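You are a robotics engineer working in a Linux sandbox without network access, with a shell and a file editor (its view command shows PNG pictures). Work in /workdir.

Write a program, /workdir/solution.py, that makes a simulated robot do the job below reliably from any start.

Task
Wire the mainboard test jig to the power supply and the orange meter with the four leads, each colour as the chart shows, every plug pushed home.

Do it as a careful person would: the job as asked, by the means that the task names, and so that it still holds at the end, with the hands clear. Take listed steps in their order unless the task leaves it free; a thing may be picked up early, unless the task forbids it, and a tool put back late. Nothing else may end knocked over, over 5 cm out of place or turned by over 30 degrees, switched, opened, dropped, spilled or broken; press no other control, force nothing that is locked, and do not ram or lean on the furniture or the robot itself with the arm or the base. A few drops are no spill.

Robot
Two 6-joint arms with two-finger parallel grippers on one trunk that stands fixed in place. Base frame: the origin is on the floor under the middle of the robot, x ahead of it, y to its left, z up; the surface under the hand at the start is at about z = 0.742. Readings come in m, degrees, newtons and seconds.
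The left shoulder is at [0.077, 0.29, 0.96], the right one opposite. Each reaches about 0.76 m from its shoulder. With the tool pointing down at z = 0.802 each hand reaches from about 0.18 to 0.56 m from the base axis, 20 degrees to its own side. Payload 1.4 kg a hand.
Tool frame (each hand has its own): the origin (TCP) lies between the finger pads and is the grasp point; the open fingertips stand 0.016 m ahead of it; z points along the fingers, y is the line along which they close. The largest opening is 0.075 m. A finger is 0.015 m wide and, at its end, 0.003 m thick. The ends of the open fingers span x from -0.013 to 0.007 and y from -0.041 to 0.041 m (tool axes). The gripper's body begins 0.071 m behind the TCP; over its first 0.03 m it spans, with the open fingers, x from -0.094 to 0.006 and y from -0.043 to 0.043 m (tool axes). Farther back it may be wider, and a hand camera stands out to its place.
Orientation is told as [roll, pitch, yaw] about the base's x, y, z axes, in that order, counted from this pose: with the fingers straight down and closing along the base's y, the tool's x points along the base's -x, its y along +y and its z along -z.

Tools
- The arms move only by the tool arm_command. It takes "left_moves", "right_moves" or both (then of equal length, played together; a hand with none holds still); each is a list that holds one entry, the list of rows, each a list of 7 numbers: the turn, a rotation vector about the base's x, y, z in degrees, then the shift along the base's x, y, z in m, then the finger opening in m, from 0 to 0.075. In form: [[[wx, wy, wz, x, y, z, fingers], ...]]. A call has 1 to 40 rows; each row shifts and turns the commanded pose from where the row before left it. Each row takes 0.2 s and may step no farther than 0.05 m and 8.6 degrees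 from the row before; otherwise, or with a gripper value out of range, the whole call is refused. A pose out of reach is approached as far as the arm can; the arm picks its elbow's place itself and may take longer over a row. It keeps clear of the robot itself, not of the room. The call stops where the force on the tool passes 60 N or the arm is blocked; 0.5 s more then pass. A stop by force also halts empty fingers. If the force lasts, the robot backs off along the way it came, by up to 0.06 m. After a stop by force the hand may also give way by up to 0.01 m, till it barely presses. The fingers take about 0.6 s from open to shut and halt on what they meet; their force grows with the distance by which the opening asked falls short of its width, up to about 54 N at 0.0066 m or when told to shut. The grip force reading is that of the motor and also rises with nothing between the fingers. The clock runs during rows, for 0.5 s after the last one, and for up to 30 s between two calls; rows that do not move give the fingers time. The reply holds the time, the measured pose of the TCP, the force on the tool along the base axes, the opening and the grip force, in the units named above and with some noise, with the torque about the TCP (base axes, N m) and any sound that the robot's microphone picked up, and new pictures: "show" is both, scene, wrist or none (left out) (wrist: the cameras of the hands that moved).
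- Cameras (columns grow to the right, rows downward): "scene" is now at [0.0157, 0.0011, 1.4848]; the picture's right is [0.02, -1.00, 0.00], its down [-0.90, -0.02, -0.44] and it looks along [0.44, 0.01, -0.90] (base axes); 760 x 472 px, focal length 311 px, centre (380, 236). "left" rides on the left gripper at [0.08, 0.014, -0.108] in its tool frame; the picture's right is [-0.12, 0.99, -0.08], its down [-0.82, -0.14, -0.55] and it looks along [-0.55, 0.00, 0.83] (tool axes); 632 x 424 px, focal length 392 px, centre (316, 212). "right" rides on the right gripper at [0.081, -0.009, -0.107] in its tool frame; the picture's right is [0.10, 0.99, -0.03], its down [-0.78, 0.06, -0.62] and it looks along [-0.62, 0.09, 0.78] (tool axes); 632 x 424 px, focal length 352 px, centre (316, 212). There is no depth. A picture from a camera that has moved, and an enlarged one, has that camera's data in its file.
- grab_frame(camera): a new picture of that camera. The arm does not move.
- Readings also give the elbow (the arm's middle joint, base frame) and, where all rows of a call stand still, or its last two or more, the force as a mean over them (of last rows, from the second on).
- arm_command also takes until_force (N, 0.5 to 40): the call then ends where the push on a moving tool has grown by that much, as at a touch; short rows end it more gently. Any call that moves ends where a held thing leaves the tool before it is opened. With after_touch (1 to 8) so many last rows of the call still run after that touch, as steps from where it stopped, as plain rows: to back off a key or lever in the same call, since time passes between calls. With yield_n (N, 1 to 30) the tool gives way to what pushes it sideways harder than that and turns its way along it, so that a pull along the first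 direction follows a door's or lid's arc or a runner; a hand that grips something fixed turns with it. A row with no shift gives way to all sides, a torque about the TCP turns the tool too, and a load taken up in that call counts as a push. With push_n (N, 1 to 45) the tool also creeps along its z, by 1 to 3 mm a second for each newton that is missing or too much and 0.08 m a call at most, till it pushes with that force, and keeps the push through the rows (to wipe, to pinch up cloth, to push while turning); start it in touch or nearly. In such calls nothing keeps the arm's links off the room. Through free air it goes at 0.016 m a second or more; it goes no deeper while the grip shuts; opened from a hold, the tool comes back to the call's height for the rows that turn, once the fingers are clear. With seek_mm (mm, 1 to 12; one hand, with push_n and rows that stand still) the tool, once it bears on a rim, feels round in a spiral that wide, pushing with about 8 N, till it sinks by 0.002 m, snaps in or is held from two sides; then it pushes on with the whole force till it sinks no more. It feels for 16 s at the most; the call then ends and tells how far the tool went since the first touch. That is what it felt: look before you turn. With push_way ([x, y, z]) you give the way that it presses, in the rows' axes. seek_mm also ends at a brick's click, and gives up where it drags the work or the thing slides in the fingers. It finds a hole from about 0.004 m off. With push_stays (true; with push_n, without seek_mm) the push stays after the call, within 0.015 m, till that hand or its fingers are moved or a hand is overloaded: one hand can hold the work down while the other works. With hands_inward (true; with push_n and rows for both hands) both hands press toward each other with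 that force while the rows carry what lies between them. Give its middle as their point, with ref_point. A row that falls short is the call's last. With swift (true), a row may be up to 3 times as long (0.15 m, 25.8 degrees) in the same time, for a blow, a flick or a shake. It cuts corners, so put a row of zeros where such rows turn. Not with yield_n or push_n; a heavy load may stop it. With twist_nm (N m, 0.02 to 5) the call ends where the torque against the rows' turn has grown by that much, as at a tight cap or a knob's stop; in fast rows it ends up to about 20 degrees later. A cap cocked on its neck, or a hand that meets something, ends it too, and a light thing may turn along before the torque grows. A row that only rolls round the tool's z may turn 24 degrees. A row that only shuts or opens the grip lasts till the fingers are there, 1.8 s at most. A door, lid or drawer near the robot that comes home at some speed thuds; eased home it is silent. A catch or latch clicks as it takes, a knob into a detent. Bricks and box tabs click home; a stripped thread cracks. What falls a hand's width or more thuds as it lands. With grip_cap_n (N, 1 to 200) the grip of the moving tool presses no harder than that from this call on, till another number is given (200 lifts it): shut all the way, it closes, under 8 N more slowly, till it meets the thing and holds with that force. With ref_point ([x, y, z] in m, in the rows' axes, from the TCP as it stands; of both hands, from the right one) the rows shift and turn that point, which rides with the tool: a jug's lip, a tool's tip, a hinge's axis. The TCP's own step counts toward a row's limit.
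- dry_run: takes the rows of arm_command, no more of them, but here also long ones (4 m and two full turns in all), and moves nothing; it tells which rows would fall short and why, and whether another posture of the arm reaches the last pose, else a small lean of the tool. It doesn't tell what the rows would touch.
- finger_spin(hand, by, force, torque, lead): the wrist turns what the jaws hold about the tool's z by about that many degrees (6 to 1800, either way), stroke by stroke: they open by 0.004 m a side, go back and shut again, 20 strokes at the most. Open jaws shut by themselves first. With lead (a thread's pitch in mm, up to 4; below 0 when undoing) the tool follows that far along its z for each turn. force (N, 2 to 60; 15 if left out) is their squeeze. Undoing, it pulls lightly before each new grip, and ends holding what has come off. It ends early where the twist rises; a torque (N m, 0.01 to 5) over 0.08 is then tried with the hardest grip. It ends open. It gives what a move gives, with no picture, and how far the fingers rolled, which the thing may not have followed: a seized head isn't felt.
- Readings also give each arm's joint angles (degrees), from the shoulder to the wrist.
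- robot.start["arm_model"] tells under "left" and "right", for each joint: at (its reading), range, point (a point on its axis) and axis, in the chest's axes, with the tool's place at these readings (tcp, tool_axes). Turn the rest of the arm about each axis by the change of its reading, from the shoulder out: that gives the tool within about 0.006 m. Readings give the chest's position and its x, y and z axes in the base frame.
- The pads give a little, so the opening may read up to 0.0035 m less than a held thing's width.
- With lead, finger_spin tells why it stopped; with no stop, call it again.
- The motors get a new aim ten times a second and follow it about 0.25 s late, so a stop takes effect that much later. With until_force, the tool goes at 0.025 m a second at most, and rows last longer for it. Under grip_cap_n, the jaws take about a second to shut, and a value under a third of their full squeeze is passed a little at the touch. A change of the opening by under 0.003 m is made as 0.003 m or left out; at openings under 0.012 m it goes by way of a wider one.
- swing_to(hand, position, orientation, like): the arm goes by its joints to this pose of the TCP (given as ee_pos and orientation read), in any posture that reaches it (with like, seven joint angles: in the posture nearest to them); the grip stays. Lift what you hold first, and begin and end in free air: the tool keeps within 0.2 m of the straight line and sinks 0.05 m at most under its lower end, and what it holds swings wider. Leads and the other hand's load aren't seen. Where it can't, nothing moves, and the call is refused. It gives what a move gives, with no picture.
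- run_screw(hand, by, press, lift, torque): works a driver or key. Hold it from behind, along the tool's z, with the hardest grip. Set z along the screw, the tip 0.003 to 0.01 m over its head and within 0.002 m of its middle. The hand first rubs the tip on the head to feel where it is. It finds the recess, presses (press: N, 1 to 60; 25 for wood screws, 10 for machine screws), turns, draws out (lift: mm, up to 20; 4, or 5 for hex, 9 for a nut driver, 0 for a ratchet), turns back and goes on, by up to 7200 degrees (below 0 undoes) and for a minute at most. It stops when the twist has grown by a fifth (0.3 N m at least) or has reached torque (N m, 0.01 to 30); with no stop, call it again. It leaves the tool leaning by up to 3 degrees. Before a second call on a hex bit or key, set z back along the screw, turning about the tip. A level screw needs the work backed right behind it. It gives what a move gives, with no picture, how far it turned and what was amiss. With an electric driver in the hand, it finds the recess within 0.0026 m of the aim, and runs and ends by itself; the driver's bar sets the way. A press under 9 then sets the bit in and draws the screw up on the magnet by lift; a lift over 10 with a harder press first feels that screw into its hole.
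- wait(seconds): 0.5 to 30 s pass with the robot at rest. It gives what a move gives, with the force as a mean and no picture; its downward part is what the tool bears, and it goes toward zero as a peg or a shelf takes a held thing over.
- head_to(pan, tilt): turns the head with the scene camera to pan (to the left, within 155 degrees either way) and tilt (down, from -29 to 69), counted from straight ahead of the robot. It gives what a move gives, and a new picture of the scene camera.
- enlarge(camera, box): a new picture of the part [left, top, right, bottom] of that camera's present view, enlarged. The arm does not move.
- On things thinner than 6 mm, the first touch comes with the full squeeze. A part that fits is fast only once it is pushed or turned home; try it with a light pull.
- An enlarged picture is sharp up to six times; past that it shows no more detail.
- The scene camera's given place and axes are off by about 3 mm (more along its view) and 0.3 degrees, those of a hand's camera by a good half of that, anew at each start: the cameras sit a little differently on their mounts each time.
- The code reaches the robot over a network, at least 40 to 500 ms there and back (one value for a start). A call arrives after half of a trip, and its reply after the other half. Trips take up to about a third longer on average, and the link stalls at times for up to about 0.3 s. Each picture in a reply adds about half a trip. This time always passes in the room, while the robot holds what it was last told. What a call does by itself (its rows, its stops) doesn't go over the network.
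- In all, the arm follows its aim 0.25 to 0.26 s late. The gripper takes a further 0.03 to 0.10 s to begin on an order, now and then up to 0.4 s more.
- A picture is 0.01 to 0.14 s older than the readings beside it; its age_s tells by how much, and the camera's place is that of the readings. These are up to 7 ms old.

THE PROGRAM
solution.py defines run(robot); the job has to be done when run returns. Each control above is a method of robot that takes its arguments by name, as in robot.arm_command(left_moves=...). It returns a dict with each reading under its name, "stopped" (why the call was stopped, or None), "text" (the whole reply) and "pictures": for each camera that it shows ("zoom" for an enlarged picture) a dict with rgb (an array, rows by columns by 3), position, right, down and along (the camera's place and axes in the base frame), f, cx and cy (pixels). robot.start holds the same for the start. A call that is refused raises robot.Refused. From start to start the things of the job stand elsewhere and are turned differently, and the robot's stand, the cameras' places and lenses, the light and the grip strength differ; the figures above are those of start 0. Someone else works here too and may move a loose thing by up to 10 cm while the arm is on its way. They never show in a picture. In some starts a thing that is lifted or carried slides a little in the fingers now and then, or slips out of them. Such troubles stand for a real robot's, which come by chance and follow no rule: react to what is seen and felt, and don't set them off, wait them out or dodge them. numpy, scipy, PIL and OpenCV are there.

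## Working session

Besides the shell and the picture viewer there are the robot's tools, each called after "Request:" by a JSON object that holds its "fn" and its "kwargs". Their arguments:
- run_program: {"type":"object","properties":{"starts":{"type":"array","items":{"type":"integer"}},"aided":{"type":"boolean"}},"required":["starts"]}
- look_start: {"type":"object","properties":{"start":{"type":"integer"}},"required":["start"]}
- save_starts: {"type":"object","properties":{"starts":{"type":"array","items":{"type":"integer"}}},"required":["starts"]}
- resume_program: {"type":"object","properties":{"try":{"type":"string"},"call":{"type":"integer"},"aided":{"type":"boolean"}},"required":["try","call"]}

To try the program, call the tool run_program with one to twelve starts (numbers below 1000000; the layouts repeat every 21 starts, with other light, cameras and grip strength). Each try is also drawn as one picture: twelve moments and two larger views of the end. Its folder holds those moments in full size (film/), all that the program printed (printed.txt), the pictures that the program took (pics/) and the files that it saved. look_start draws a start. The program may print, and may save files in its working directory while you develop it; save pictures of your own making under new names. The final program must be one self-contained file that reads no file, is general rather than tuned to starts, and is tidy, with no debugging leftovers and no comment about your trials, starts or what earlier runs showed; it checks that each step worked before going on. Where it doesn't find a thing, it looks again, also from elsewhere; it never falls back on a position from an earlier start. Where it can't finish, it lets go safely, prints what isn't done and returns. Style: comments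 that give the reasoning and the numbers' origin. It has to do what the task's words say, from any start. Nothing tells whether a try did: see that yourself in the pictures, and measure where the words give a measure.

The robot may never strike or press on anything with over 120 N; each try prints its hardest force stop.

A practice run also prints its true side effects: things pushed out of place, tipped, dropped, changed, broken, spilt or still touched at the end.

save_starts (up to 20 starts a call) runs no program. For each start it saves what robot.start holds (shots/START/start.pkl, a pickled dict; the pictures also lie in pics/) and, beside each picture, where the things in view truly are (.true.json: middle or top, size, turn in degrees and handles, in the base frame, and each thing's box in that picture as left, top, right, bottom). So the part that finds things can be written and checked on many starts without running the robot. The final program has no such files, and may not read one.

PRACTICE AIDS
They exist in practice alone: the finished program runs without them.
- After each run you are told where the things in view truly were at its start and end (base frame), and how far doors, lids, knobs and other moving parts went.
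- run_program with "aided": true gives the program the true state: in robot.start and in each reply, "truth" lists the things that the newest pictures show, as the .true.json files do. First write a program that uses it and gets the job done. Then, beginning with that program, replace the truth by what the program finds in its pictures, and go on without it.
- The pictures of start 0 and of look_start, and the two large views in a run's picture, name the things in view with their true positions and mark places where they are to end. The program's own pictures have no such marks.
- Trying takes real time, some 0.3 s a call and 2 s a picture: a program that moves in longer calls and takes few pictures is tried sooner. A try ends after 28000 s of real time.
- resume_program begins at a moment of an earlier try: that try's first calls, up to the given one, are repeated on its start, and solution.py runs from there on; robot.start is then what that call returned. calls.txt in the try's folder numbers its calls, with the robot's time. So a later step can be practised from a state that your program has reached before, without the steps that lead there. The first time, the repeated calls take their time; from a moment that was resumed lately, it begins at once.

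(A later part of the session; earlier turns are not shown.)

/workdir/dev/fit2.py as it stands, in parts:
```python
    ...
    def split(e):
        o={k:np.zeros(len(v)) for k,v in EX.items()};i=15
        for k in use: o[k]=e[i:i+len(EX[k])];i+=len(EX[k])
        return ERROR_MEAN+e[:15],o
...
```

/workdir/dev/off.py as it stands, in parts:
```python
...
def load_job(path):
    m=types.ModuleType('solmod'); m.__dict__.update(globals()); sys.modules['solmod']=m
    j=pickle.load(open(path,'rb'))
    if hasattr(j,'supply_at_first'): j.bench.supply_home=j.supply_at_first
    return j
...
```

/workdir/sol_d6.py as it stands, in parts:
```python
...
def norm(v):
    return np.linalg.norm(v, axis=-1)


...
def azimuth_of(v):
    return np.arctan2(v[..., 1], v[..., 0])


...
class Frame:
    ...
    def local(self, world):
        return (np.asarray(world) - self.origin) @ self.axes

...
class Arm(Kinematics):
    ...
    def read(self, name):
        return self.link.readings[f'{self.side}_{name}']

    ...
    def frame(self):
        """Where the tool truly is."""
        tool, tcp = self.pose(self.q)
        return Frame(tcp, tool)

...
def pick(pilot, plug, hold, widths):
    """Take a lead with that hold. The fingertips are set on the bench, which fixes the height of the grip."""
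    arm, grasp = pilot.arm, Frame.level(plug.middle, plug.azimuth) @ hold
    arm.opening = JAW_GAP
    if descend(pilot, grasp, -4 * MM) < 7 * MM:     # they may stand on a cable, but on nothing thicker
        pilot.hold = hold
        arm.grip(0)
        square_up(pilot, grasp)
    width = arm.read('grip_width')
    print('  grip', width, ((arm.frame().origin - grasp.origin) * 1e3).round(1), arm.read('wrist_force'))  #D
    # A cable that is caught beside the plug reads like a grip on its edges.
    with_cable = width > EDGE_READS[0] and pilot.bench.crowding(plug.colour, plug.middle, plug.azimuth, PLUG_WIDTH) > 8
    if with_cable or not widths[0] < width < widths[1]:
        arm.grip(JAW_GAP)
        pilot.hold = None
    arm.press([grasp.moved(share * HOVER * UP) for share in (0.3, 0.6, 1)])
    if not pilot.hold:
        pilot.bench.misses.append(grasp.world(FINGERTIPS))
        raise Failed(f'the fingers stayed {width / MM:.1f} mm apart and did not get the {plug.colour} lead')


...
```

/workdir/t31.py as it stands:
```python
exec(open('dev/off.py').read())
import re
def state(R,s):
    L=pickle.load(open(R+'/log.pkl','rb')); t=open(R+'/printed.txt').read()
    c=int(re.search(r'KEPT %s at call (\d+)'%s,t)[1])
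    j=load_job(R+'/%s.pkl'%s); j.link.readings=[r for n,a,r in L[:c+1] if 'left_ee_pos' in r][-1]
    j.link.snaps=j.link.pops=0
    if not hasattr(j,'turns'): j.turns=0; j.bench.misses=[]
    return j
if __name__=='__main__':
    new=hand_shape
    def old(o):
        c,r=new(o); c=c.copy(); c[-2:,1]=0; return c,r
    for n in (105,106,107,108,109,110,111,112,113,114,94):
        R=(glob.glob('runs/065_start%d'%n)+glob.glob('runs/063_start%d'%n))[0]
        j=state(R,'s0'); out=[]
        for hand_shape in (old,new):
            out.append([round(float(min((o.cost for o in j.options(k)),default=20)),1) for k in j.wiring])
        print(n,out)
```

View /workdir/view/a.png

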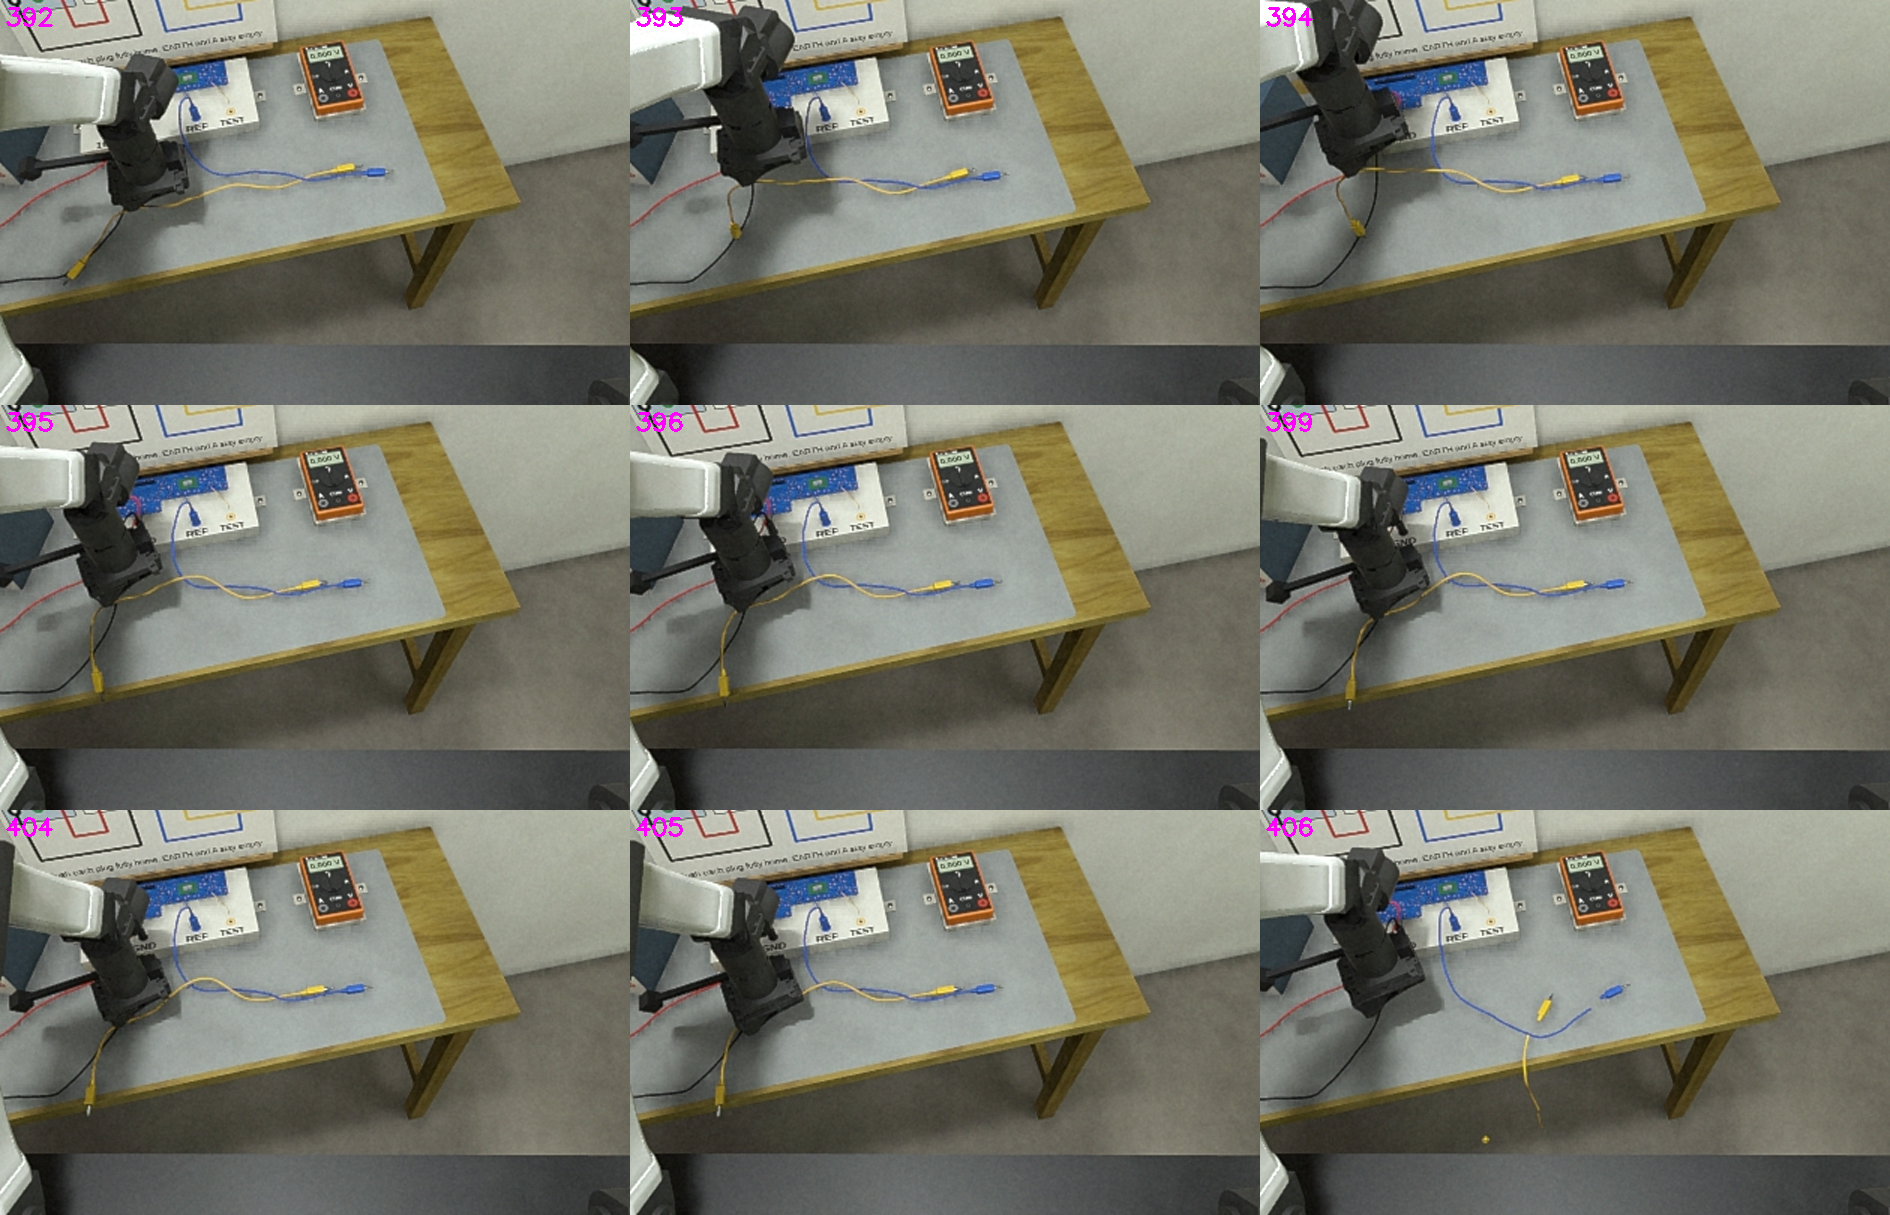

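```bash
cd /workdir && cat src/e_bench.py
```

```text
# ---------------------------------------------------------------- the bench

# Sizes of the equipment, measured in rectified pictures. They all vary together by a few percent,
# so each is multiplied by the scale that the length of the jig's row of sockets gives.
JIG_SOCKETS, JIG_HEIGHT = np.array([-103, -44, 44, 103]) * MM, 28 * MM
METER_SOCKETS, METER_HEIGHT = np.array([-26, 0, 26]) * MM, 32 * MM
SUPPLY_SOCKETS, SUPPLY_SOCKET_HEIGHT = np.array([-35.1, 0, 35.1]) * MM, 33 * MM
SUPPLY_SIZE = np.array([112, 145, 126]) * MM
SUPPLY_RIM = 2 * MM                         # by this much its panel stands out of the blue case
SUPPLY_PIVOT = np.array([0, 0.13, 0])       # what the supply turns about when its front is pushed aside
RING_RADIUS = 8.5 * MM
PLUG_WIDTH, PLUG_LENGTH, PIN_LENGTH, SLEEVE_LENGTH = 12 * MM, 29 * MM, 16 * MM, 10 * MM
LEAD_LENGTH = 0.465         # between the middles of its plugs; the one size that does not vary
ARCH_HEIGHT = 0.13          # how high a cable rises from a plug that stands in the jig or the meter

# The sockets from left to right, on the bench as on the chart.
SOCKET_NAMES = ['supply -', 'supply EARTH', 'supply +', 'jig 19 V', 'jig GND', 'jig REF', 'jig TEST',
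                'meter A', 'meter COM', 'meter V']

BASE = Frame(np.zeros(3), np.eye(3))
BASE_PLATE = Box(BASE, [-0.1, -0.43, 0.75], [0.16, 0.43, 0.87])      # the robot's, on which both arms stand
MAT = Box(BASE, [-0.41, -0.25, -1], [0.41, -0.03, 1])       # its part in front of the devices, in the bench's frame

Socket = namedtuple('Socket', 'panel colour')       # the panel's origin is the hole, its z points out of it
# A plug that lies on the bench: the middle of its body, the heading of its pin, and how clearly it shows.
Plug = namedtuple('Plug', 'colour middle azimuth score')


class Bench:
    """What the scene camera has found.

    `frame` lies on the bench top under the middle of the jig's sockets: x runs along them to the
    right, y toward the wall. `supply` lies under the middle of the supply's front panel, y into the case."""

    def __init__(self, link):
        self.link = link
        self.height = 0.742         # good to about 0.01 m; calibrating an arm measures it
        self.sockets, self.plugs = {}, []
        self.supply_home = None     # where the supply stood at first
        self.misses = []            # the places where a grip has failed
        self.unseen = []            # the sockets whose plugs the latest survey did not show
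        self.wired, self.snapped = {}, {}       # by socket: its plug's colour, and whether that was heard to go home

    def photograph(self, points, focal=1150, pan=0):
        """Views that show the points; a focal length of 1150 px resolves 0.75 mm on the bench."""
        whole = View(self.link.call('head_to', pan=pan, tilt=58)['pictures']['scene'])
        return self.link.enlarge('scene', whole, points, focal)

    def find_fixtures(self, views):
        """Locate the jig and the meter in its cradle, both of which are screwed down, and the chart behind the jig."""
        ahead = Frame.level([0, 0, self.height + JIG_HEIGHT], -90 * DEG)
        rings = find_rings(views, Patch(ahead, (-0.6, 0.6), (0.2, 0.8), 0.8 * MM), RING_RADIUS)
        jig = find_row(rings, JIG_SOCKETS, ['red', 'plain', 'blue', 'yellow'], ahead.axes[:, 0])
        meter = find_row(rings, METER_SOCKETS, ['plain', 'plain', 'red'], ahead.axes[:, 0])
        if not (jig and meter):
            raise Failed('the sockets of the jig and the meter were not found')
        self.eye = views[0].frame.origin
        row = jig[-1].point - jig[0].point
        self.scale = norm(row) / np.ptp(JIG_SOCKETS)
        for name, ring in zip(SOCKET_NAMES[3:], jig + meter):
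            top = self.height + self.scale * (JIG_HEIGHT if 'jig' in name else METER_HEIGHT)
            point = pierce(self.eye, ring.point - self.eye, Frame.level(top * UP, 0))
            self.sockets[name] = Socket(Frame.level(point, azimuth_of(row)), ring.colour)
        middle = np.mean([self.sockets[name].panel.origin for name in SOCKET_NAMES[3:7]], axis=0)
        self.frame = Frame.level(np.r_[middle[:2], self.height], azimuth_of(row))
        # The chart, 0.42 m wide, leans against the wall by about 7 degrees.
        leaning = Frame(self.frame.world([0, 0.126, 0]), self.frame.axes @ turn([1, 0, 0], 82.5 * DEG))
        self.chart = Patch(leaning, (-0.21, 0.21), (0.05, 0.34), 0.7 * MM)

    def plane(self, height):
        return Frame(self.frame.world(height * UP), self.frame.axes)

    def read_chart(self, views):
        """The lead colour for each socket that gets one: the colour of the line below its ring on the chart."""
        rings = find_rings(views, self.chart, 9.5 * MM)
        level = np.median([ring.point[2] for ring in rings[:len(SOCKET_NAMES)]] or [0])
        rings = [ring for ring in rings if abs(ring.point[2] - level) < 5 * MM and ring.score > 0.6]
        rings.sort(key=lambda ring: self.frame.local(ring.point)[0])
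        unlike = sum(ring.colour != self.sockets[name].colour for ring, name in zip(rings[3:], SOCKET_NAMES[3:]))
        if len(rings) != len(SOCKET_NAMES) or unlike > 1:
            raise Failed("the chart's rings do not match the sockets")
        self.supply_colours = [ring.colour for ring in rings[:3]]
        image = cv2.medianBlur(rectify(views, self.chart), 3)
        image = image * (180 / np.median(image, axis=(0, 1)))       # the paper becomes a neutral light grey
        wiring = {}
        for name, ring in zip(SOCKET_NAMES, rings):
            column, row = np.round(self.chart.pixel(ring.point) + [0, 35 * MM / self.chart.pitch]).astype(int)
            colour = 'black' if image[row, column].max() < 80 else colour_name(image[row, column])
            if colour in LEAD_COLOURS:
                wiring[name] = colour
        if sorted(wiring.values()) != sorted(2 * list(LEAD_COLOURS)):
            raise Failed('the chart does not show two ends for each lead')
        return wiring

    def find_supply(self, views):
        """Fit the outline of the supply's blue case, first blurred and over a wide range, then sharp."""
        width, depth, height = self.scale * SUPPLY_SIZE
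        patch = Patch(self.plane(height / 2), (-0.6, 0.05), (-0.28, 0.26), MM)
        image = np.float32(cv2.GaussianBlur(rectify(views, patch), (0, 0), 1) / self.mat)
        # Hue is used because shade changes it little: 0 for the mat, 0.2 for the case, 0.55 for lead and mainboard.
        blueness = (image[..., 2] - image[..., 0]) / (image[..., 2] + image[..., 0] + 0.05)
        blueness[(blueness > 0.36) | (image[..., 0] > 0.8)] = 0
        case = largest_part(opened(blueness > 0.09, 21))        # 21 mm is wider than any plug
        if not case.any():
            raise Failed('the supply was not found')
        likeness = np.clip(2 * blueness / np.median(blueness[case]) - 0.5, 0, 1)
        corners = Box(BASE, [-width / 2, SUPPLY_RIM - depth / 2, -height / 2],
                      [width / 2, depth / 2 - SUPPLY_RIM, height / 2]).corners()
        top, walls = [1, 3, 7, 5], [[0, 1, 3, 2], [4, 5, 7, 6], [2, 3, 7, 6]]      # left, right and back

        def shape(azimuth):
            eye = Frame.level(middle, azimuth).local(self.eye)
            outline = pierce(eye, corners - eye, BASE)[:, :2]
            places = np.transpose(grid(*[np.arange(-0.16, 0.16, 0.7 * blur)] * 2))
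            outside = beyond_polygon(places, outline[top])
            for wall in walls:
                centre, beyond = corners[wall].mean(0), beyond_polygon(places, outline[wall])
                facing = unit(centre) @ unit(eye - centre)
                # Walls help the rough search only, and not at a grazing angle, where they mirror the room.
                if facing > 0.3 and blur > 5 * MM:
                    outside = np.minimum(outside, beyond)
                elif facing > 0:
                    outside[beyond < 0] = 1
            return outline_weights(places, outside, blur)

        middle = patch.world(pixels_of(case).mean(0))
        azimuths = azimuth_of(self.frame.axes[:, 0]) + np.arange(-100, 101, 5) * DEG
        for blur in (10 * MM, 5 * MM, 3 * MM):
            near = middle + np.transpose(grid(*[np.arange(-6, 7) * blur] * 2, [0]))
            score, middle, *azimuths = fit_shape(likeness, patch, shape, near, azimuths)
        if score < 0.5:         # a perfect outline scores 1
            raise Failed("the supply's outline was not found")
        self.place_supply(Frame.level(middle, azimuths[0]) @ Frame.level([0, -depth / 2, -height / 2], 0))

    def place_supply(self, frame):
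        self.supply = frame
        for name, offset, colour in zip(SOCKET_NAMES, SUPPLY_SOCKETS, self.supply_colours):
            hole = self.supply.world(self.scale * np.array([offset, 0, SUPPLY_SOCKET_HEIGHT]))
            self.sockets[name] = Socket(Frame(hole, self.supply.axes @ turn([1, 0, 0], 90 * DEG)), colour)

    def strayed(self, supply):
        """For a pose of the supply, the shift of its middle and the size of its turn from where it belongs."""
        middle = SUPPLY_SIZE * [0, 0.5, 0]
        return (supply.world(middle) - self.supply_home.world(middle),
                abs(azimuth_of(supply.axes[:, 0] @ self.supply_home.axes)))

    def devices(self):
        """Boxes round the three devices, their knobs and the plugs that are in."""
        meter = Frame(np.r_[self.sockets['meter COM'].panel.origin[:2], self.height], self.frame.axes)
        width, depth, height = SUPPLY_SIZE / MM
        boxes = [(self.frame, [-150, -31, 0], [150, 100, JIG_HEIGHT / MM]),
                 (self.frame, [-110, 30, 0], [115, 104, 42]),                   # the mainboard
                 (self.frame, [-166, 30, 0], [166, 60, 6]),                     # the mounting tabs
                 (meter, [-47, -25, 0], [47, 130, METER_HEIGHT / MM]),
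                 (meter, [-22, 28, 0], [22, 74, 48]),                           # the range dial
                 (meter, [-68, 40, 0], [68, 70, 6]),
                 (self.supply, [-width / 2, 0, 0], [width / 2, depth, height]),
                 (self.supply, [-34, -10, 66], [-18, 0, 81]),                   # the knobs
                 (self.supply, [18, -10, 66], [34, 0, 81])]
        boxes += [(self.sockets[name].panel, [-7, -7, 0], [7, 7, 40]) for name in self.wired]
        return [Box(frame, np.multiply(low, self.scale * MM), np.multiply(high, self.scale * MM))
                for frame, low, high in boxes]

    def open_ground(self, patch, eye):
        """Mask of where the bench top is not hidden from `eye` by a device or the robot's base plate."""
        mask = np.uint8(np.abs(self.frame.local(patch.points())[..., 1] + 0.07) < 0.2)
        for box in self.devices() + [BASE_PLATE]:
            corners = box.corners()
            corners[:, 2] = np.minimum(corners[:, 2], eye[2] - 0.03)
            outline = patch.pixel(pierce(eye, corners - eye, patch.frame))
            cv2.fillConvexPoly(mask, cv2.convexHull(np.int32(np.round(outline))), 0)
        return mask

    def find_plugs(self, colour, likeness, patch, eye):
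        """The plugs that show in one colour's map, the clearest first.

        A plug in full view scores about 0.9, a cable that is doubled or crossed about 0.5."""
        half_length, half_width, sleeve = self.scale * np.array([PLUG_LENGTH / 2, PLUG_WIDTH / 2, SLEEVE_LENGTH])
        places = np.transpose(grid(np.linspace(-1, 1, 41) * (half_length + sleeve), np.linspace(-13, 13, 23) * MM))
        thickness = cv2.GaussianBlur(likeness, (0, 0), 5 * MM / patch.pitch)
        plugs = []
        for pixel in peaks(thickness, 0.45, 15 * MM / patch.pitch)[:12]:
            near = patch.world(pixel)

            def shape(azimuth):
                # Seen at a slant, the body's sides widen its outline.
                slant = np.abs(Frame.level(eye, azimuth).local(near)[:2]) / (eye[2] - near[2])
                body = (np.abs(places) - [half_length, half_width] - 0.6 * half_width * slant).max(1)
                tail = np.maximum(places[:, 0], np.abs(places[:, 1]) - half_width / 2)
                return outline_weights(places, np.minimum(body, tail), 2.5 * MM)

            around = near + np.transpose(grid(*[np.arange(-6, 7, 3) * MM] * 2, [0]))
            fits = [fit_shape(likeness, patch, shape, around, np.arange(0, 360, 10) * DEG)]
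            fits.append(fit_shape(likeness, patch, shape, around, [fits[0][2] + np.pi]))
            score, middle, azimuth = max(fits, key=lambda fit: fit[0])
            plugs.append(Plug(colour, middle, azimuth, score))
        return [plug for plug in sorted(plugs, key=lambda plug: -plug.score) if plug.score > 0.6 and
                not any(other.score > plug.score and norm(other.middle - plug.middle) < 10 * MM for other in plugs)]

    def ground(self):
        """The part of the bench where leads may lie, at the height of a lying plug's axis."""
        return Patch(self.plane(self.scale * PLUG_WIDTH / 2), (-0.54, 0.52), (-0.28, 0.14), 0.8 * MM)

    def survey(self, views):
        """Locate everything that is loose, and check that the plugs that were put in are still there."""
        patch = self.ground()
        self.mat = np.median(rectify(views, Patch(self.frame, (-0.3, 0.3), (-0.2, -0.06), 3 * MM)), axis=(0, 1))
        face = Patch(self.sockets['meter COM'].panel, (-0.03, 0.03), (0.01, 0.07), 3 * MM)
        if np.median(rectify(views, face) / self.mat) > 0.65:       # a third for the meter's face, 1 for the mat
            raise Failed('the meter was not found in its cradle')
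        self.find_supply(views)
        self.visible = self.open_ground(patch, self.eye)
        self.maps, self.cables, self.plugs, self.unseen = {}, {}, [], []
        for colour, likeness in lead_maps(rectify(views, patch), self.mat).items():
            self.maps[colour] = self.visible * likeness
            self.cables[colour] = patch.world(pixels_of(opened(likeness > 0.5, 3)))
            plugs = self.find_plugs(colour, self.maps[colour], patch, self.eye)
            for name in [name for name in self.wired if self.wired[name] == colour]:
                if not self.shows_plug(name, likeness):
                    self.unseen.append(name)
                    # One that has snapped home counts as out only if something else says so too.
                    spare = len(plugs) + len(self.anchors(colour)) > 2
                    if spare or self.link.pops or not self.snapped[name] or self.is_bare(views, name):
                        del self.wired[name]
            self.plugs += plugs[:2 - len(self.anchors(colour))]
        self.plugs += [self.hidden_plug(colour) for colour in self.maps
                       if len(self.anchors(colour)) < 2 and all(plug.colour != colour for plug in self.plugs)]
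        self.link.pops = 0

    def shows_plug(self, name, likeness):
        """Whether the lead's colour is seen where the core of its plug would stand in this socket."""
        patch = self.ground()
        core = self.sockets[name].panel.world(np.transpose(grid([-3, 0, 3], [-3, 0, 3], range(10, 29, 2))) * MM)
        shown = np.mean(sample(likeness, patch.pixel(pierce(self.eye, core - self.eye, patch.frame))) > 0.5)
        # Cables may hide over half of a plug, but one that did not snap has to show clearly that it stands.
        return shown >= (0.3 if self.snapped[name] else 0.85)

    def is_bare(self, views, name):
        """A bare socket's ring scores over 0.7, what is left of it round a plug 0.63 at most."""
        patch = Patch(self.sockets[name].panel, (-0.02, 0.02), (-0.02, 0.02), 0.8 * MM)
        return any(ring.score > 0.7 and norm(ring.point - patch.frame.origin) < 8 * MM
                   for ring in find_rings(views, patch, self.scale * RING_RADIUS))

    def anchors(self, colour):
        """Where the lead's cable leaves those of its plugs that are in."""
        return [self.sockets[name].panel.world((PLUG_LENGTH + SLEEVE_LENGTH) * UP)
                for name in self.wired if self.wired[name] == colour]

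    def follow(self, colour, start, end=None):
        """Points along a lead. Where its colour is missing, it rather runs under something than over bare ground."""
        patch = self.ground()
        cover = cv2.dilate(np.max([*self.maps.values(), 1.0 - self.visible], axis=0), disc(3))
        toll = 1 + 10 * (1 - cv2.GaussianBlur(self.maps[colour], (0, 0), 1)) ** 2 + 30 * (1 - cover)
        ends = [patch.pixel(pierce(self.eye, point - self.eye, patch.frame))
                for point in (start, end) if point is not None]
        return patch.world(ndimage.gaussian_filter1d(trace(toll, *ends) * 1.0, 6, axis=0, mode='nearest'))

    def hidden_plug(self, colour):
        """A stand-in for a plug that does not show: where its cable is last seen."""
        seen = largest_part(opened(self.maps[colour] > 0.6, 3))
        if not seen.any():
            raise Failed(f'the {colour} lead was not found')
        course = self.follow(colour, self.follow(colour, self.ground().world(pixels_of(seen)[0]))[-1])
        for anchor in self.anchors(colour):
            course = course if norm(course[0] - anchor) > norm(course[-1] - anchor) else course[::-1]
        return Plug(colour, course[0], azimuth_of(course[0] - course[:30][-1]), 0)

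    def course(self, plug):
        """Points along the cable, from this plug on."""
        others = [other.middle for other in self.plugs if other.colour == plug.colour and other is not plug]
        return self.follow(plug.colour, plug.middle, *others, *self.anchors(plug.colour))

    def uncovered(self, plug):
        """The points of the cable's course up to where it first runs under another lead."""
        course = self.course(plug)
        pixels = self.ground().pixel(course)
        others = np.max([sample(self.maps[other], pixels) for other in self.maps if other != plug.colour], axis=0)
        return course[:1 + np.argmax(np.r_[others > 0.7, True])]

    def overhangs(self, points):
        """Which points lie beyond the mat's front edge, a finger's width from the bench's own."""
        return self.frame.local(points)[:, 1] < MAT.low[1]

    def cable_over(self, name, colour):
        """The place and heading of any other lead's cable that a plug of this colour would pinch in the socket."""
        panel, ring = self.sockets[name]
        for other in sorted(set(LEAD_COLOURS) - {colour, ring, 'black'}):       # the holes themselves are black
            points = pierce(self.eye, self.cables[other] - self.eye, panel.moved(4 * MM * panel.axes[:, 2]))
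            gaps = norm(panel.local(points)[:, :2])
            if np.sum(gaps < RING_RADIUS) > 10:         # a plug's corners reach as far as the ring
                near = points[gaps < 15 * MM]
                return near.mean(0), azimuth_of(np.linalg.eigh(np.cov(near.T))[1][:, -1])
        return None

    def slack(self, colour, points):
        """By how much the lead's loose plug could go beyond the points; the bends at its two ends take 0.055 m."""
        return np.min([LEAD_LENGTH - 0.055 - norm(points - anchor) for anchor in self.anchors(colour)] +
                      [np.ones(len(points))], axis=0)

    def crowding(self, colour, middles, azimuths, width):
        """The area (mm2) of cables and plugs where the fingers would land round things of that colour and width."""
        along, across = grid(np.arange(-22, 17, 2) * MM, np.arange(-18, 19, 2) * MM)       # what open fingertips span
        offsets = np.c_[along, across, 0 * along] @ np.swapaxes(turn(UP, azimuths), -1, -2)
        pixels = self.ground().pixel(middles[..., None, :] + offsets)
        beside = np.abs(across) > width / 2 + 4 * MM
        return 4 * np.any([(sample(likeness, pixels) > 0.6) & (beside | (other != colour))
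                           for other, likeness in self.maps.items()], axis=0).sum(-1)

    def free_ground(self, colour, points):
        """How far the points lie from the other leads and from where the mat ends or is hidden."""
        patch = self.ground()
        free = self.visible & (MAT.distance(self.frame.local(patch.points())) < 0)
        for other, likeness in self.maps.items():
            free &= (likeness < 0.6) | (other == colour)
        return sample(ndimage.distance_transform_edt(free), patch.pixel(points)) * patch.pitch
```

```bash
cd /workdir && cat src/c_arm.py; cat dev/d7.py; cat mk.sh
```

```text
# ---------------------------------------------------------------- moving an arm

class Link:
    """The robot, with its latest readings kept. It counts the plugs that it hears snap in and pop out."""

    def __init__(self, robot):
        self.robot, self.readings, self.snaps, self.pops = robot, robot.start, 0, 0

    def call(self, control, **arguments):
        """Use one of the robot's controls; a refusal becomes a failed step."""
        try:
            reply = getattr(self.robot, control)(**arguments)
        except self.robot.Refused as refusal:
            raise Failed(f'{control} was refused: {refusal}') from refusal
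        if 'left_ee_pos' in reply:
            self.readings = reply
        self.snaps += 'snap' in str(reply.get('heard'))
        self.pops += 'pop' in str(reply.get('heard'))
        return reply

    def enlarge(self, camera, whole, points, focal):
        """The camera's view `whole`, and as many enlarged views of that focal length as it takes to show the points."""
        size = np.array(whole.rgb.shape[1::-1])
        span = np.round(size / np.clip(focal / whole.focal, 1, 6))
        pixels = np.clip(whole.pixel(points).reshape(-1, 2), 0, size)
        counts = np.ceil(np.ptp(pixels, axis=0) / (0.95 * span) + 1e-6)     # the views overlap by 5 %
        views = [whole]
        for index in itertools.product(*map(np.arange, counts)):
            middle = (pixels.min(0) + pixels.max(0)) / 2 + (index - (counts - 1) / 2) * 0.95 * span
            if np.any(np.all(np.abs(pixels - middle) < span / 2, axis=1)):
                corner = np.clip(np.round(middle - span / 2), 0, size - span)
                reply = self.call('enlarge', camera=camera, box=[int(v) for v in np.r_[corner, corner + span]])
                views.append(View(reply['pictures']['zoom']))
        return views


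class Arm(Kinematics):
    """One arm with its gripper and camera."""

    # Folded up above its own shoulder, where it neither hides the bench nor meets a wall.
    PARK = np.array([0, -28, 60, 88, 0, 0]) * DEG
    WIDEST = 0.075
    # N m per rad by which a joint is held back from its aim, from the force readings under a push.
    STIFFNESS = np.array([230, 230, 230, 14, 14, 11])

    def __init__(self, link, side):
        super().__init__(link.robot.start, side)
        self.link, self.side = link, side
        self.aim, self.bias, self.opening = self.q, np.zeros(6), self.WIDEST
        self.mount = self.read_frame().inverse() @ View(link.robot.start['pictures'][side]).frame

    def read(self, name):
        return self.link.readings[f'{self.side}_{name}']

    def read_frame(self):
        """The tool's frame as the motors read it; its orientation is counted from the fingers pointing down."""
        axes = Rotation.from_euler('xyz', self.read('orientation'), degrees=True).as_matrix()
        return Frame(self.read('ee_pos'), axes @ np.diag([-1.0, 1.0, -1.0]))

    @property
    def q(self):
        """The joint angles, worked out from the pose reading, which is finer than their own."""
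        frame = self.read_frame()
        return self.angles(frame.axes, frame.origin)

    def frame(self):
        """Where the tool truly is."""
        tool, tcp = self.pose(self.q)
        return Frame(tcp, tool)

    def look(self, points=None, focal=0):
        """The hand camera's view, and enlarged ones of any given points, each with the camera's true place."""
        views = [View(self.link.call('grab_frame', camera=self.side)['pictures'][self.side])]
        camera = views[0].frame = self.frame() @ self.mount
        if points is not None:
            views = self.link.enlarge(self.side, views[0], points, focal)
        for view in views:
            view.frame = camera
        return views

    def rows(self, path):
        """Rows that lead through the joint angles in `path`, kept under the 0.05 m and 8.6 degrees a row may take."""
        rows = []
        for a, b in zip(path[:-1], path[1:]):
            for count in itertools.count(1):
                _, _, tool, tcp = self.chain(np.linspace(a, b, count + 1))
                turns = np.degrees(rotation_vector(tool[1:] @ np.swapaxes(tool[:-1], 1, 2)))
                shifts = np.diff(tcp, axis=0)
                if norm(turns).max() < 7 and norm(shifts).max() < 0.04:
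                    break
            rows += np.c_[turns, shifts, np.full(count, self.opening)].tolist()
        return rows

    def play(self, path):
        """Lead the motors' aim through `path`, and let it stand there for a row."""
        rows = self.rows([self.aim, *path, path[-1]])
        self.aim = path[-1]
        for first in range(0, len(rows), 40):
            reply = self.link.call('arm_command', **{self.side + '_moves': [rows[first:first + 40]]})
            if reply['stopped']:
                # The motors go on pressing, and the force that they read tells where their aim has been left.
                twist = self.chain(self.q).axes @ self.read('wrist_torque') / self.STIFFNESS
                self.aim = self.q + self.bias - self.spring(self.q, self.read('wrist_force'), np.zeros(3)) - twist
                raise Failed(reply['stopped'])
        if 'would meet the other arm' in reply['text']:
            raise Failed('the other arm is in the way')

    def move(self, path):
        """A move through free air. It counts from where the arm is, so that no error builds up in the aim."""
        self.aim = self.q
        self.play(path)
        self.bias = self.aim - self.q
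        if norm(self.chain(self.aim).tcp - self.read('ee_pos')) > 0.08:      # sag and friction explain half of that
            raise Failed(f'the {self.side} arm fell short')

    def reach(self, frame):
        return self.solve(frame.axes, frame.origin)

    def approach(self, frames):
        """Step through poses on a line and learn the bias of the aim that makes up for sag and friction on it."""
        for frame in frames:
            self.press([frame])
            if norm(self.read('wrist_force')) > 30:     # twice what friction makes of the reading
                raise Failed(f'the {self.side} hand met something')
            self.bias = self.bias + 0.7 * (self.reach(frame) - self.q)      # not all of it: part of the miss is chance

    def spring(self, q, force, at):
        """The joints are springs: aimed this far beyond q, they press with `force` at the tool's point `at`."""
        joints, axes, tool, tcp = self.chain(q)
        return np.cross(axes, tcp + tool @ at - joints) @ force / self.STIFFNESS

    def press(self, frames, force=np.zeros(3), at=np.zeros(3)):
        """After `approach`, lead the tool through poses while it presses with that force."""
        self.play([q + self.bias + self.spring(q, force, at) for q in map(self.reach, frames)])

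    def grip(self, opening):
        """Move only the fingers; returns the opening that they have come to."""
        self.opening = opening
        self.play([self.aim])
        return self.read('grip_width')


RESUME=[('071_start34',9),('071_start36',7)]
STEPS=2
def run(robot):
    global dangle
    rb=Rec(robot); d0=dangle; snaps=[0]
    def dangle(pilot,spot):
        d0(pilot,spot)
        if snaps[0]%4==0:
            r=rb.head_to(pan=0,tilt=45); im=r['pictures']['scene']['rgb']
            cv2.imwrite('hang_%d_%d.jpg'%(sum(job.tries.values()),snaps[0]%4),np.uint8(im)[...,::-1])
        snaps[0]+=1
    try:
        if RESUME:
            import re; rb.start=rb.wait(seconds=0.5); T0=rb.start['time']
            best=[]
            for R,k in RESUME:
                R='/workdir/runs/'+R; c=int(re.search(r'KEPT s%d at call (\d+)'%k,open(R+'/printed.txt').read())[1])
                t=float([l for l in open(R+'/calls.txt') if l.startswith('%d '%c)][0].split()[1]); best.append((abs(t-T0),R+'/s%d.pkl'%k,c))
            print('RESUME',min(best)); job=back(rb,min(best)[1]); rb.base=min(best)[2]
            if hasattr(job,'supply_at_first'): job.bench.supply_home=job.supply_at_first
            for p in job.pilots:
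                if len(p.arm.error)<24: p.arm.error=np.r_[p.arm.error,np.zeros(6)]; p.arm.limits[2,0]=18*DEG
            for k in ('failures','wipes'):
                if not hasattr(job,k): setattr(job,k,Counter())
            job.pilots[0].mate, job.pilots[1].mate = job.pilots[::-1]
            if not hasattr(job,'turns'): job.turns=0; job.bench.misses=[]
            if not hasattr(job.bench,'snapped'): job.bench.snapped=job.snapped
        else:
            job=Job(rb); job.prepare(); keep(rb,'s0',job)
        for i in range(STEPS):
            if not job.open_sockets(): break
            job.step(); keep(rb,'s%d'%sum(job.tries.values()),job)
            if job.bench.unseen: print('UNSEEN',job.bench.unseen)
        job.report()
    except Exception:
        import traceback; print(traceback.format_exc()[-900:])
    finally:
        rb.save(); print(' '*3000)
cd /workdir; cat src/*.py dev/devlib.py dev/$1.py > solution.py; python3 -m pyflakes solution.py 2>/dev/null | head
```

```bash
cd /workdir && cat > t52.py <<'E'
s=open('t31.py').read(); exec(s[:s.index("if __name__")])
rows=[]; low=[]
for R in sorted(glob.glob('runs/0[5-9]*')):
    if not os.path.exists(R+'/s0.pkl') or int(R[5:8])<int(sys.argv[1]): continue
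    t=open(R+'/printed.txt').read()
    parts=re.split(r'KEPT (s\d+) .*\n',t)
    for body,name in zip(parts[0::2],parts[1::2]):
        try: b=load_job(R+'/'+name+'.pkl').bench
        except Exception as e: continue
        m=re.search(r'^(?:jig|supply|meter).* (red|black|blue|yellow) \[.*\n  stage (\w+) (\S+) (\S+) \[(.*)\] (\S+) (\S+)',body,re.M)
        d=re.search(r'^(?:jig|supply|meter).* (red|black|blue|yellow) \[',body,re.M)
        if m and 'did not get' not in body:
            v=np.array(m[5].split(),float); ps=[p for p in b.plugs if p.colour==m[1]]
            if not ps: continue
            p=min(ps,key=lambda p:norm(b.frame.local(p.middle)[:2]-v[2:])); l=b.frame.local(p.middle)[:2]
            a0=azimuth_of(b.frame.axes[:,0])/DEG
            rows.append((float(m[4]),R[5:],name,v[2:],l.round(3),round((float(m[7])-a0)%360),round((p.azimuth/DEG-a0)%360),round(p.score,1)))
        elif d and 'dangle' in body:
            for p in b.plugs:
                if p.colour==d[1]: low.append((round(b.frame.local(p.middle)[1],3),R[5:],name))
for r in sorted(rows,key=lambda r:-r[0]):
    if r[0]>0 and r[1]!='075_start36' or r[0]==0 and r[4][1]<-0.215: print(*r)
e=np.array([r[4]-r[3] for r in rows if r[0]==0]); print(len(e),np.percentile(e[:,1],[0,2,10,50,90,100]).round(3), np.percentile([r[3][1] for r in rows if r[0]==0],[0,10,25,50,75]))
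print(len(low),sorted(low)[:12])
E
python3 t52.py 56
```

```text
0.187 075_start42 s13 [-0.119 -0.197] [-0.124 -0.109] 215 245 0.9
0.177 066_start113 s13 [-0.12  -0.092] [-0.124 -0.105] 146 152 0.9
0.171 075_start41 s7 [-0.306 -0.094] [-0.199 -0.156] 151 132 0.8
0.166 071_start34 s36 [ 0.316 -0.197] [0.496 0.001] 302 222 0.9
0.166 071_start34 s39 [ 0.305 -0.19 ] [0.497 0.001] 302 222 0.9
0.165 071_start34 s33 [ 0.308 -0.194] [0.496 0.002] 302 222 0.9
0.165 071_start34 s37 [ 0.368 -0.171] [0.496 0.   ] 342 222 0.9
0.165 071_start34 s38 [ 0.305 -0.206] [0.497 0.001] 302 222 0.9
0.16 071_start34 s35 [ 0.357 -0.191] [0.496 0.001] 302 222 0.9
0.159 071_start34 s40 [ 0.313 -0.197] [0.497 0.001] 302 222 0.9
0.158 071_start34 s34 [ 0.378 -0.192] [0.496 0.001] 322 222 0.9
0.154 071_start34 s21 [ 0.296 -0.196] [0.495 0.004] 302 222 0.9
0.134 065_start110 s15 [-0.207 -0.102] [-0.202 -0.185] 110 95 0.9
0.127 075_start42 s21 [-0.09  -0.159] [-0.004 -0.146] 233 4 0.9
0.126 071_start14 s4 [ 0.072 -0.203] [ 0.117 -0.114] 294 47 0.9
0.122 075_start41 s6 [-0.365 -0.127] [-0.291 -0.16 ] 153 244 0.9
0.117 066_start113 s7 [ 0.202 -0.165] [ 0.153 -0.085] 5 62 0.9
0.112 071_start32 s7 [-0.102 -0.072] [-0.162 -0.135] 113 155 0.9
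0.105 063_start87 s5 [-0.244 -0.115] [-0.218 -0.138] 123 53 0.9
0.1 071_start113 s8 [-0.114 -0.095] [-0.12  -0.102] 145 133 1.0
0.098 071_start34 s24 [ 0.294 -0.19 ] [0.496 0.002] 302 222 0.9
0.091 063_start92 s6 [-0.054 -0.073] [-0.056 -0.075] 126 123 1.0
0.089 065_start92 s30 [ 0.098 -0.184] [-0.009 -0.264] 323 264 0
0.088 075_start42 s4 [ 0.191 -0.073] [ 0.218 -0.1  ] 42 88 0.9
0.086 066_start134 s11 [ 0.044 -0.094] [-0.012 -0.123] 89 144 0.9
0.085 066_start18 s13 [ 0.312 -0.183] [ 0.309 -0.198] 354 344 0.9
0.082 065_start92 s8 [ 0.253 -0.115] [ 0.255 -0.122] 19 13 1.0
0.076 065_start108 s6 [-0.298 -0.116] [-0.283 -0.131] 107 94 0.9
0.073 065_start92 s5 [-0.018 -0.196] [ 0.039 -0.101] 241 68 0.9
0.071 075_start42 s15 [ 0.073 -0.187] [ 0.04  -0.175] 307 341 1.0
0.069 066_start15 s6 [-0.051 -0.2  ] [-0.113 -0.21 ] 303 327 0.9
0.065 071_start36 s10 [-0.357 -0.099] [-0.321 -0.097] 115 75 0.9
0.064 063_start92 s4 [ 0.075 -0.139] [ 0.071 -0.123] 360 35 0.9
0.064 071_start34 s25 [ 0.292 -0.198] [ 0.243 -0.192] 288 192 0.9
0.063 071_start34 s28 [ 0.352 -0.188] [ 0.319 -0.208] 325 236 0.9
0.062 063_start87 s16 [ 0.285 -0.107] [ 0.252 -0.141] 33 295 0.9
0.062 075_start42 s9 [-0.111 -0.08 ] [-0.132 -0.084] 114 125 0.9
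0.061 065_start89 s4 [ 0.232 -0.21 ] [ 0.244 -0.205] 288 290 0.9
0.061 075_start46 s10 [ 0.352 -0.201] [ 0.381 -0.173] 290 345 0.9
0.06 071_start113 s4 [ 0.157 -0.103] [ 0.181 -0.11 ] 40 53 1.0
0.06 071_start34 s15 [ 0.315 -0.186] [ 0.266 -0.182] 288 202 0.9
0.059 071_start34 s31 [ 0.309 -0.186] [ 0.265 -0.186] 292 198 0.9
0.057 065_start113 s14 [-0.093 -0.14 ] [-0.087 -0.166] 180 207 0.9
0.057 066_start11 s4 [ 0.014 -0.108] [-0.007 -0.118] 92 133 0.9
0.057 071_start14 s11 [ 0.29  -0.104] [ 0.293 -0.115] 71 38 0.9
0.056 065_start112 s9 [ 0.194 -0.186] [ 0.171 -0.17 ] 244 209 0.9
0.054 066_start134 s4 [ 0.219 -0.165] [ 0.221 -0.166] 2 0 0.9
0.054 071_start14 s5 [ 0.06  -0.196] [ 0.067 -0.198] 306 312 0.9
0.05 065_start110 s20 [-0.335 -0.122] [-0.333 -0.12 ] 129 134 0.9
0.049 066_start15 s14 [ 0.216 -0.125] [ 0.224 -0.129] 102 78 0.9
0.045 066_start12 s4 [ 0.175 -0.133] [ 0.177 -0.132] 36 48 0.9
0.044 063_start89 s4 [-0.043 -0.197] [ 0.028 -0.147] 228 8 0.9
0.044 065_start92 s17 [-0.053 -0.178] [-0.057 -0.256] 217 259 0
0.044 065_start92 s26 [ 0.067 -0.194] [-0.002 -0.264] 301 271 0
0.043 063_start107 s4 [-0.199 -0.095] [-0.206 -0.093] 120 115 0.9
0.043 063_start84 s3 [ 0.141 -0.084] [ 0.141 -0.083] 27 24 0.9
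0.043 063_start85 s8 [-0.337 -0.116] [-0.337 -0.113] 164 149 0.9
0.043 065_start92 s18 [-0.052 -0.181] [-0.054 -0.258] 219 259 0
0.043 065_start92 s23 [-0.062 -0.176] [-0.058 -0.256] 222 258 0
0.043 065_start92 s29 [-0.036 -0.183] [-0.037 -0.266] 223 263 0
0.043 066_start20 s5 [-0.116 -0.175] [-0.117 -0.173] 194 186 0.9
0.043 071_start32 s4 [ 0.058 -0.185] [ 0.07  -0.198] 202 136 0.9
0.043 071_start36 s5 [-0.232 -0.105] [-0.268 -0.102] 115 128 0.9
0.043 075_start41 s8 [-0.208 -0.108] [-0.212 -0.114] 132 122 0.9
0.043 075_start47 s6 [-0.124 -0.095] [-0.136 -0.1  ] 117 134 0.9
0.041 063_start88 s9 [-0.122 -0.082] [-0.121 -0.087] 115 103 1.0
0.041 066_start18 s9 [-0.342 -0.125] [-0.34 -0.13] 150 165 0.9
0.04 063_start88 s11 [ 0.266 -0.175] [ 0.251 -0.18 ] 334 152 0.9
0.039 066_start113 s8 [ 0.154 -0.123] [ 0.156 -0.125] 43 52 0.9
0.037 065_start92 s15 [-0.032 -0.211] [-0.045 -0.264] 266 275 0
0.037 065_start92 s16 [-0.062 -0.175] [-0.063 -0.252] 215 257 0
0.037 065_start92 s19 [-0.052 -0.188] [-0.056 -0.256] 240 261 0
0.037 065_start92 s24 [-0.067 -0.177] [-0.064 -0.252] 219 255 0
0.037 065_start92 s25 [-0.05  -0.184] [-0.054 -0.258] 236 261 0
0.037 065_start92 s27 [-0.019 -0.195] [-0.026 -0.266] 231 265 0
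0.037 065_start92 s28 [-0.038 -0.194] [-0.04  -0.265] 226 263 0
0.037 066_start11 s13 [ 0.321 -0.095] [ 0.326 -0.091] 55 45 1.0
0.037 071_start34 s6 [-0.213 -0.092] [-0.206 -0.088] 129 105 0.9
0.0 075_start36 s5 [-0.159 -0.213] [-0.163 -0.226] 215 214 0.9
114 [-0.036 -0.017 -0.005 -0.001  0.003  0.06 ] [-0.213  -0.1964 -0.187  -0.147  -0.1075]
242 [(np.float64(-0.247), '065_start109', 's4'), (np.float64(-0.247), '065_start92', 's9'), (np.float64(-0.219), '071_start113', 's2'), (np.float64(-0.216), '065_start87', 's1'), (np.float64(-0.215), '063_start85', 's1'), (np.float64(-0.211), '071_start36', 's4'), (np.float64(-0.21), '066_start16', 's4'), (np.float64(-0.209), '071_start39', 's3'), (np.float64(-0.209), '075_start41', 's5'), (np.float64(-0.209), '075_start49', 's5'), (np.float64(-0.206), '071_start40', 's1'), (np.float64(-0.206), '075_start43', 's2')]
```

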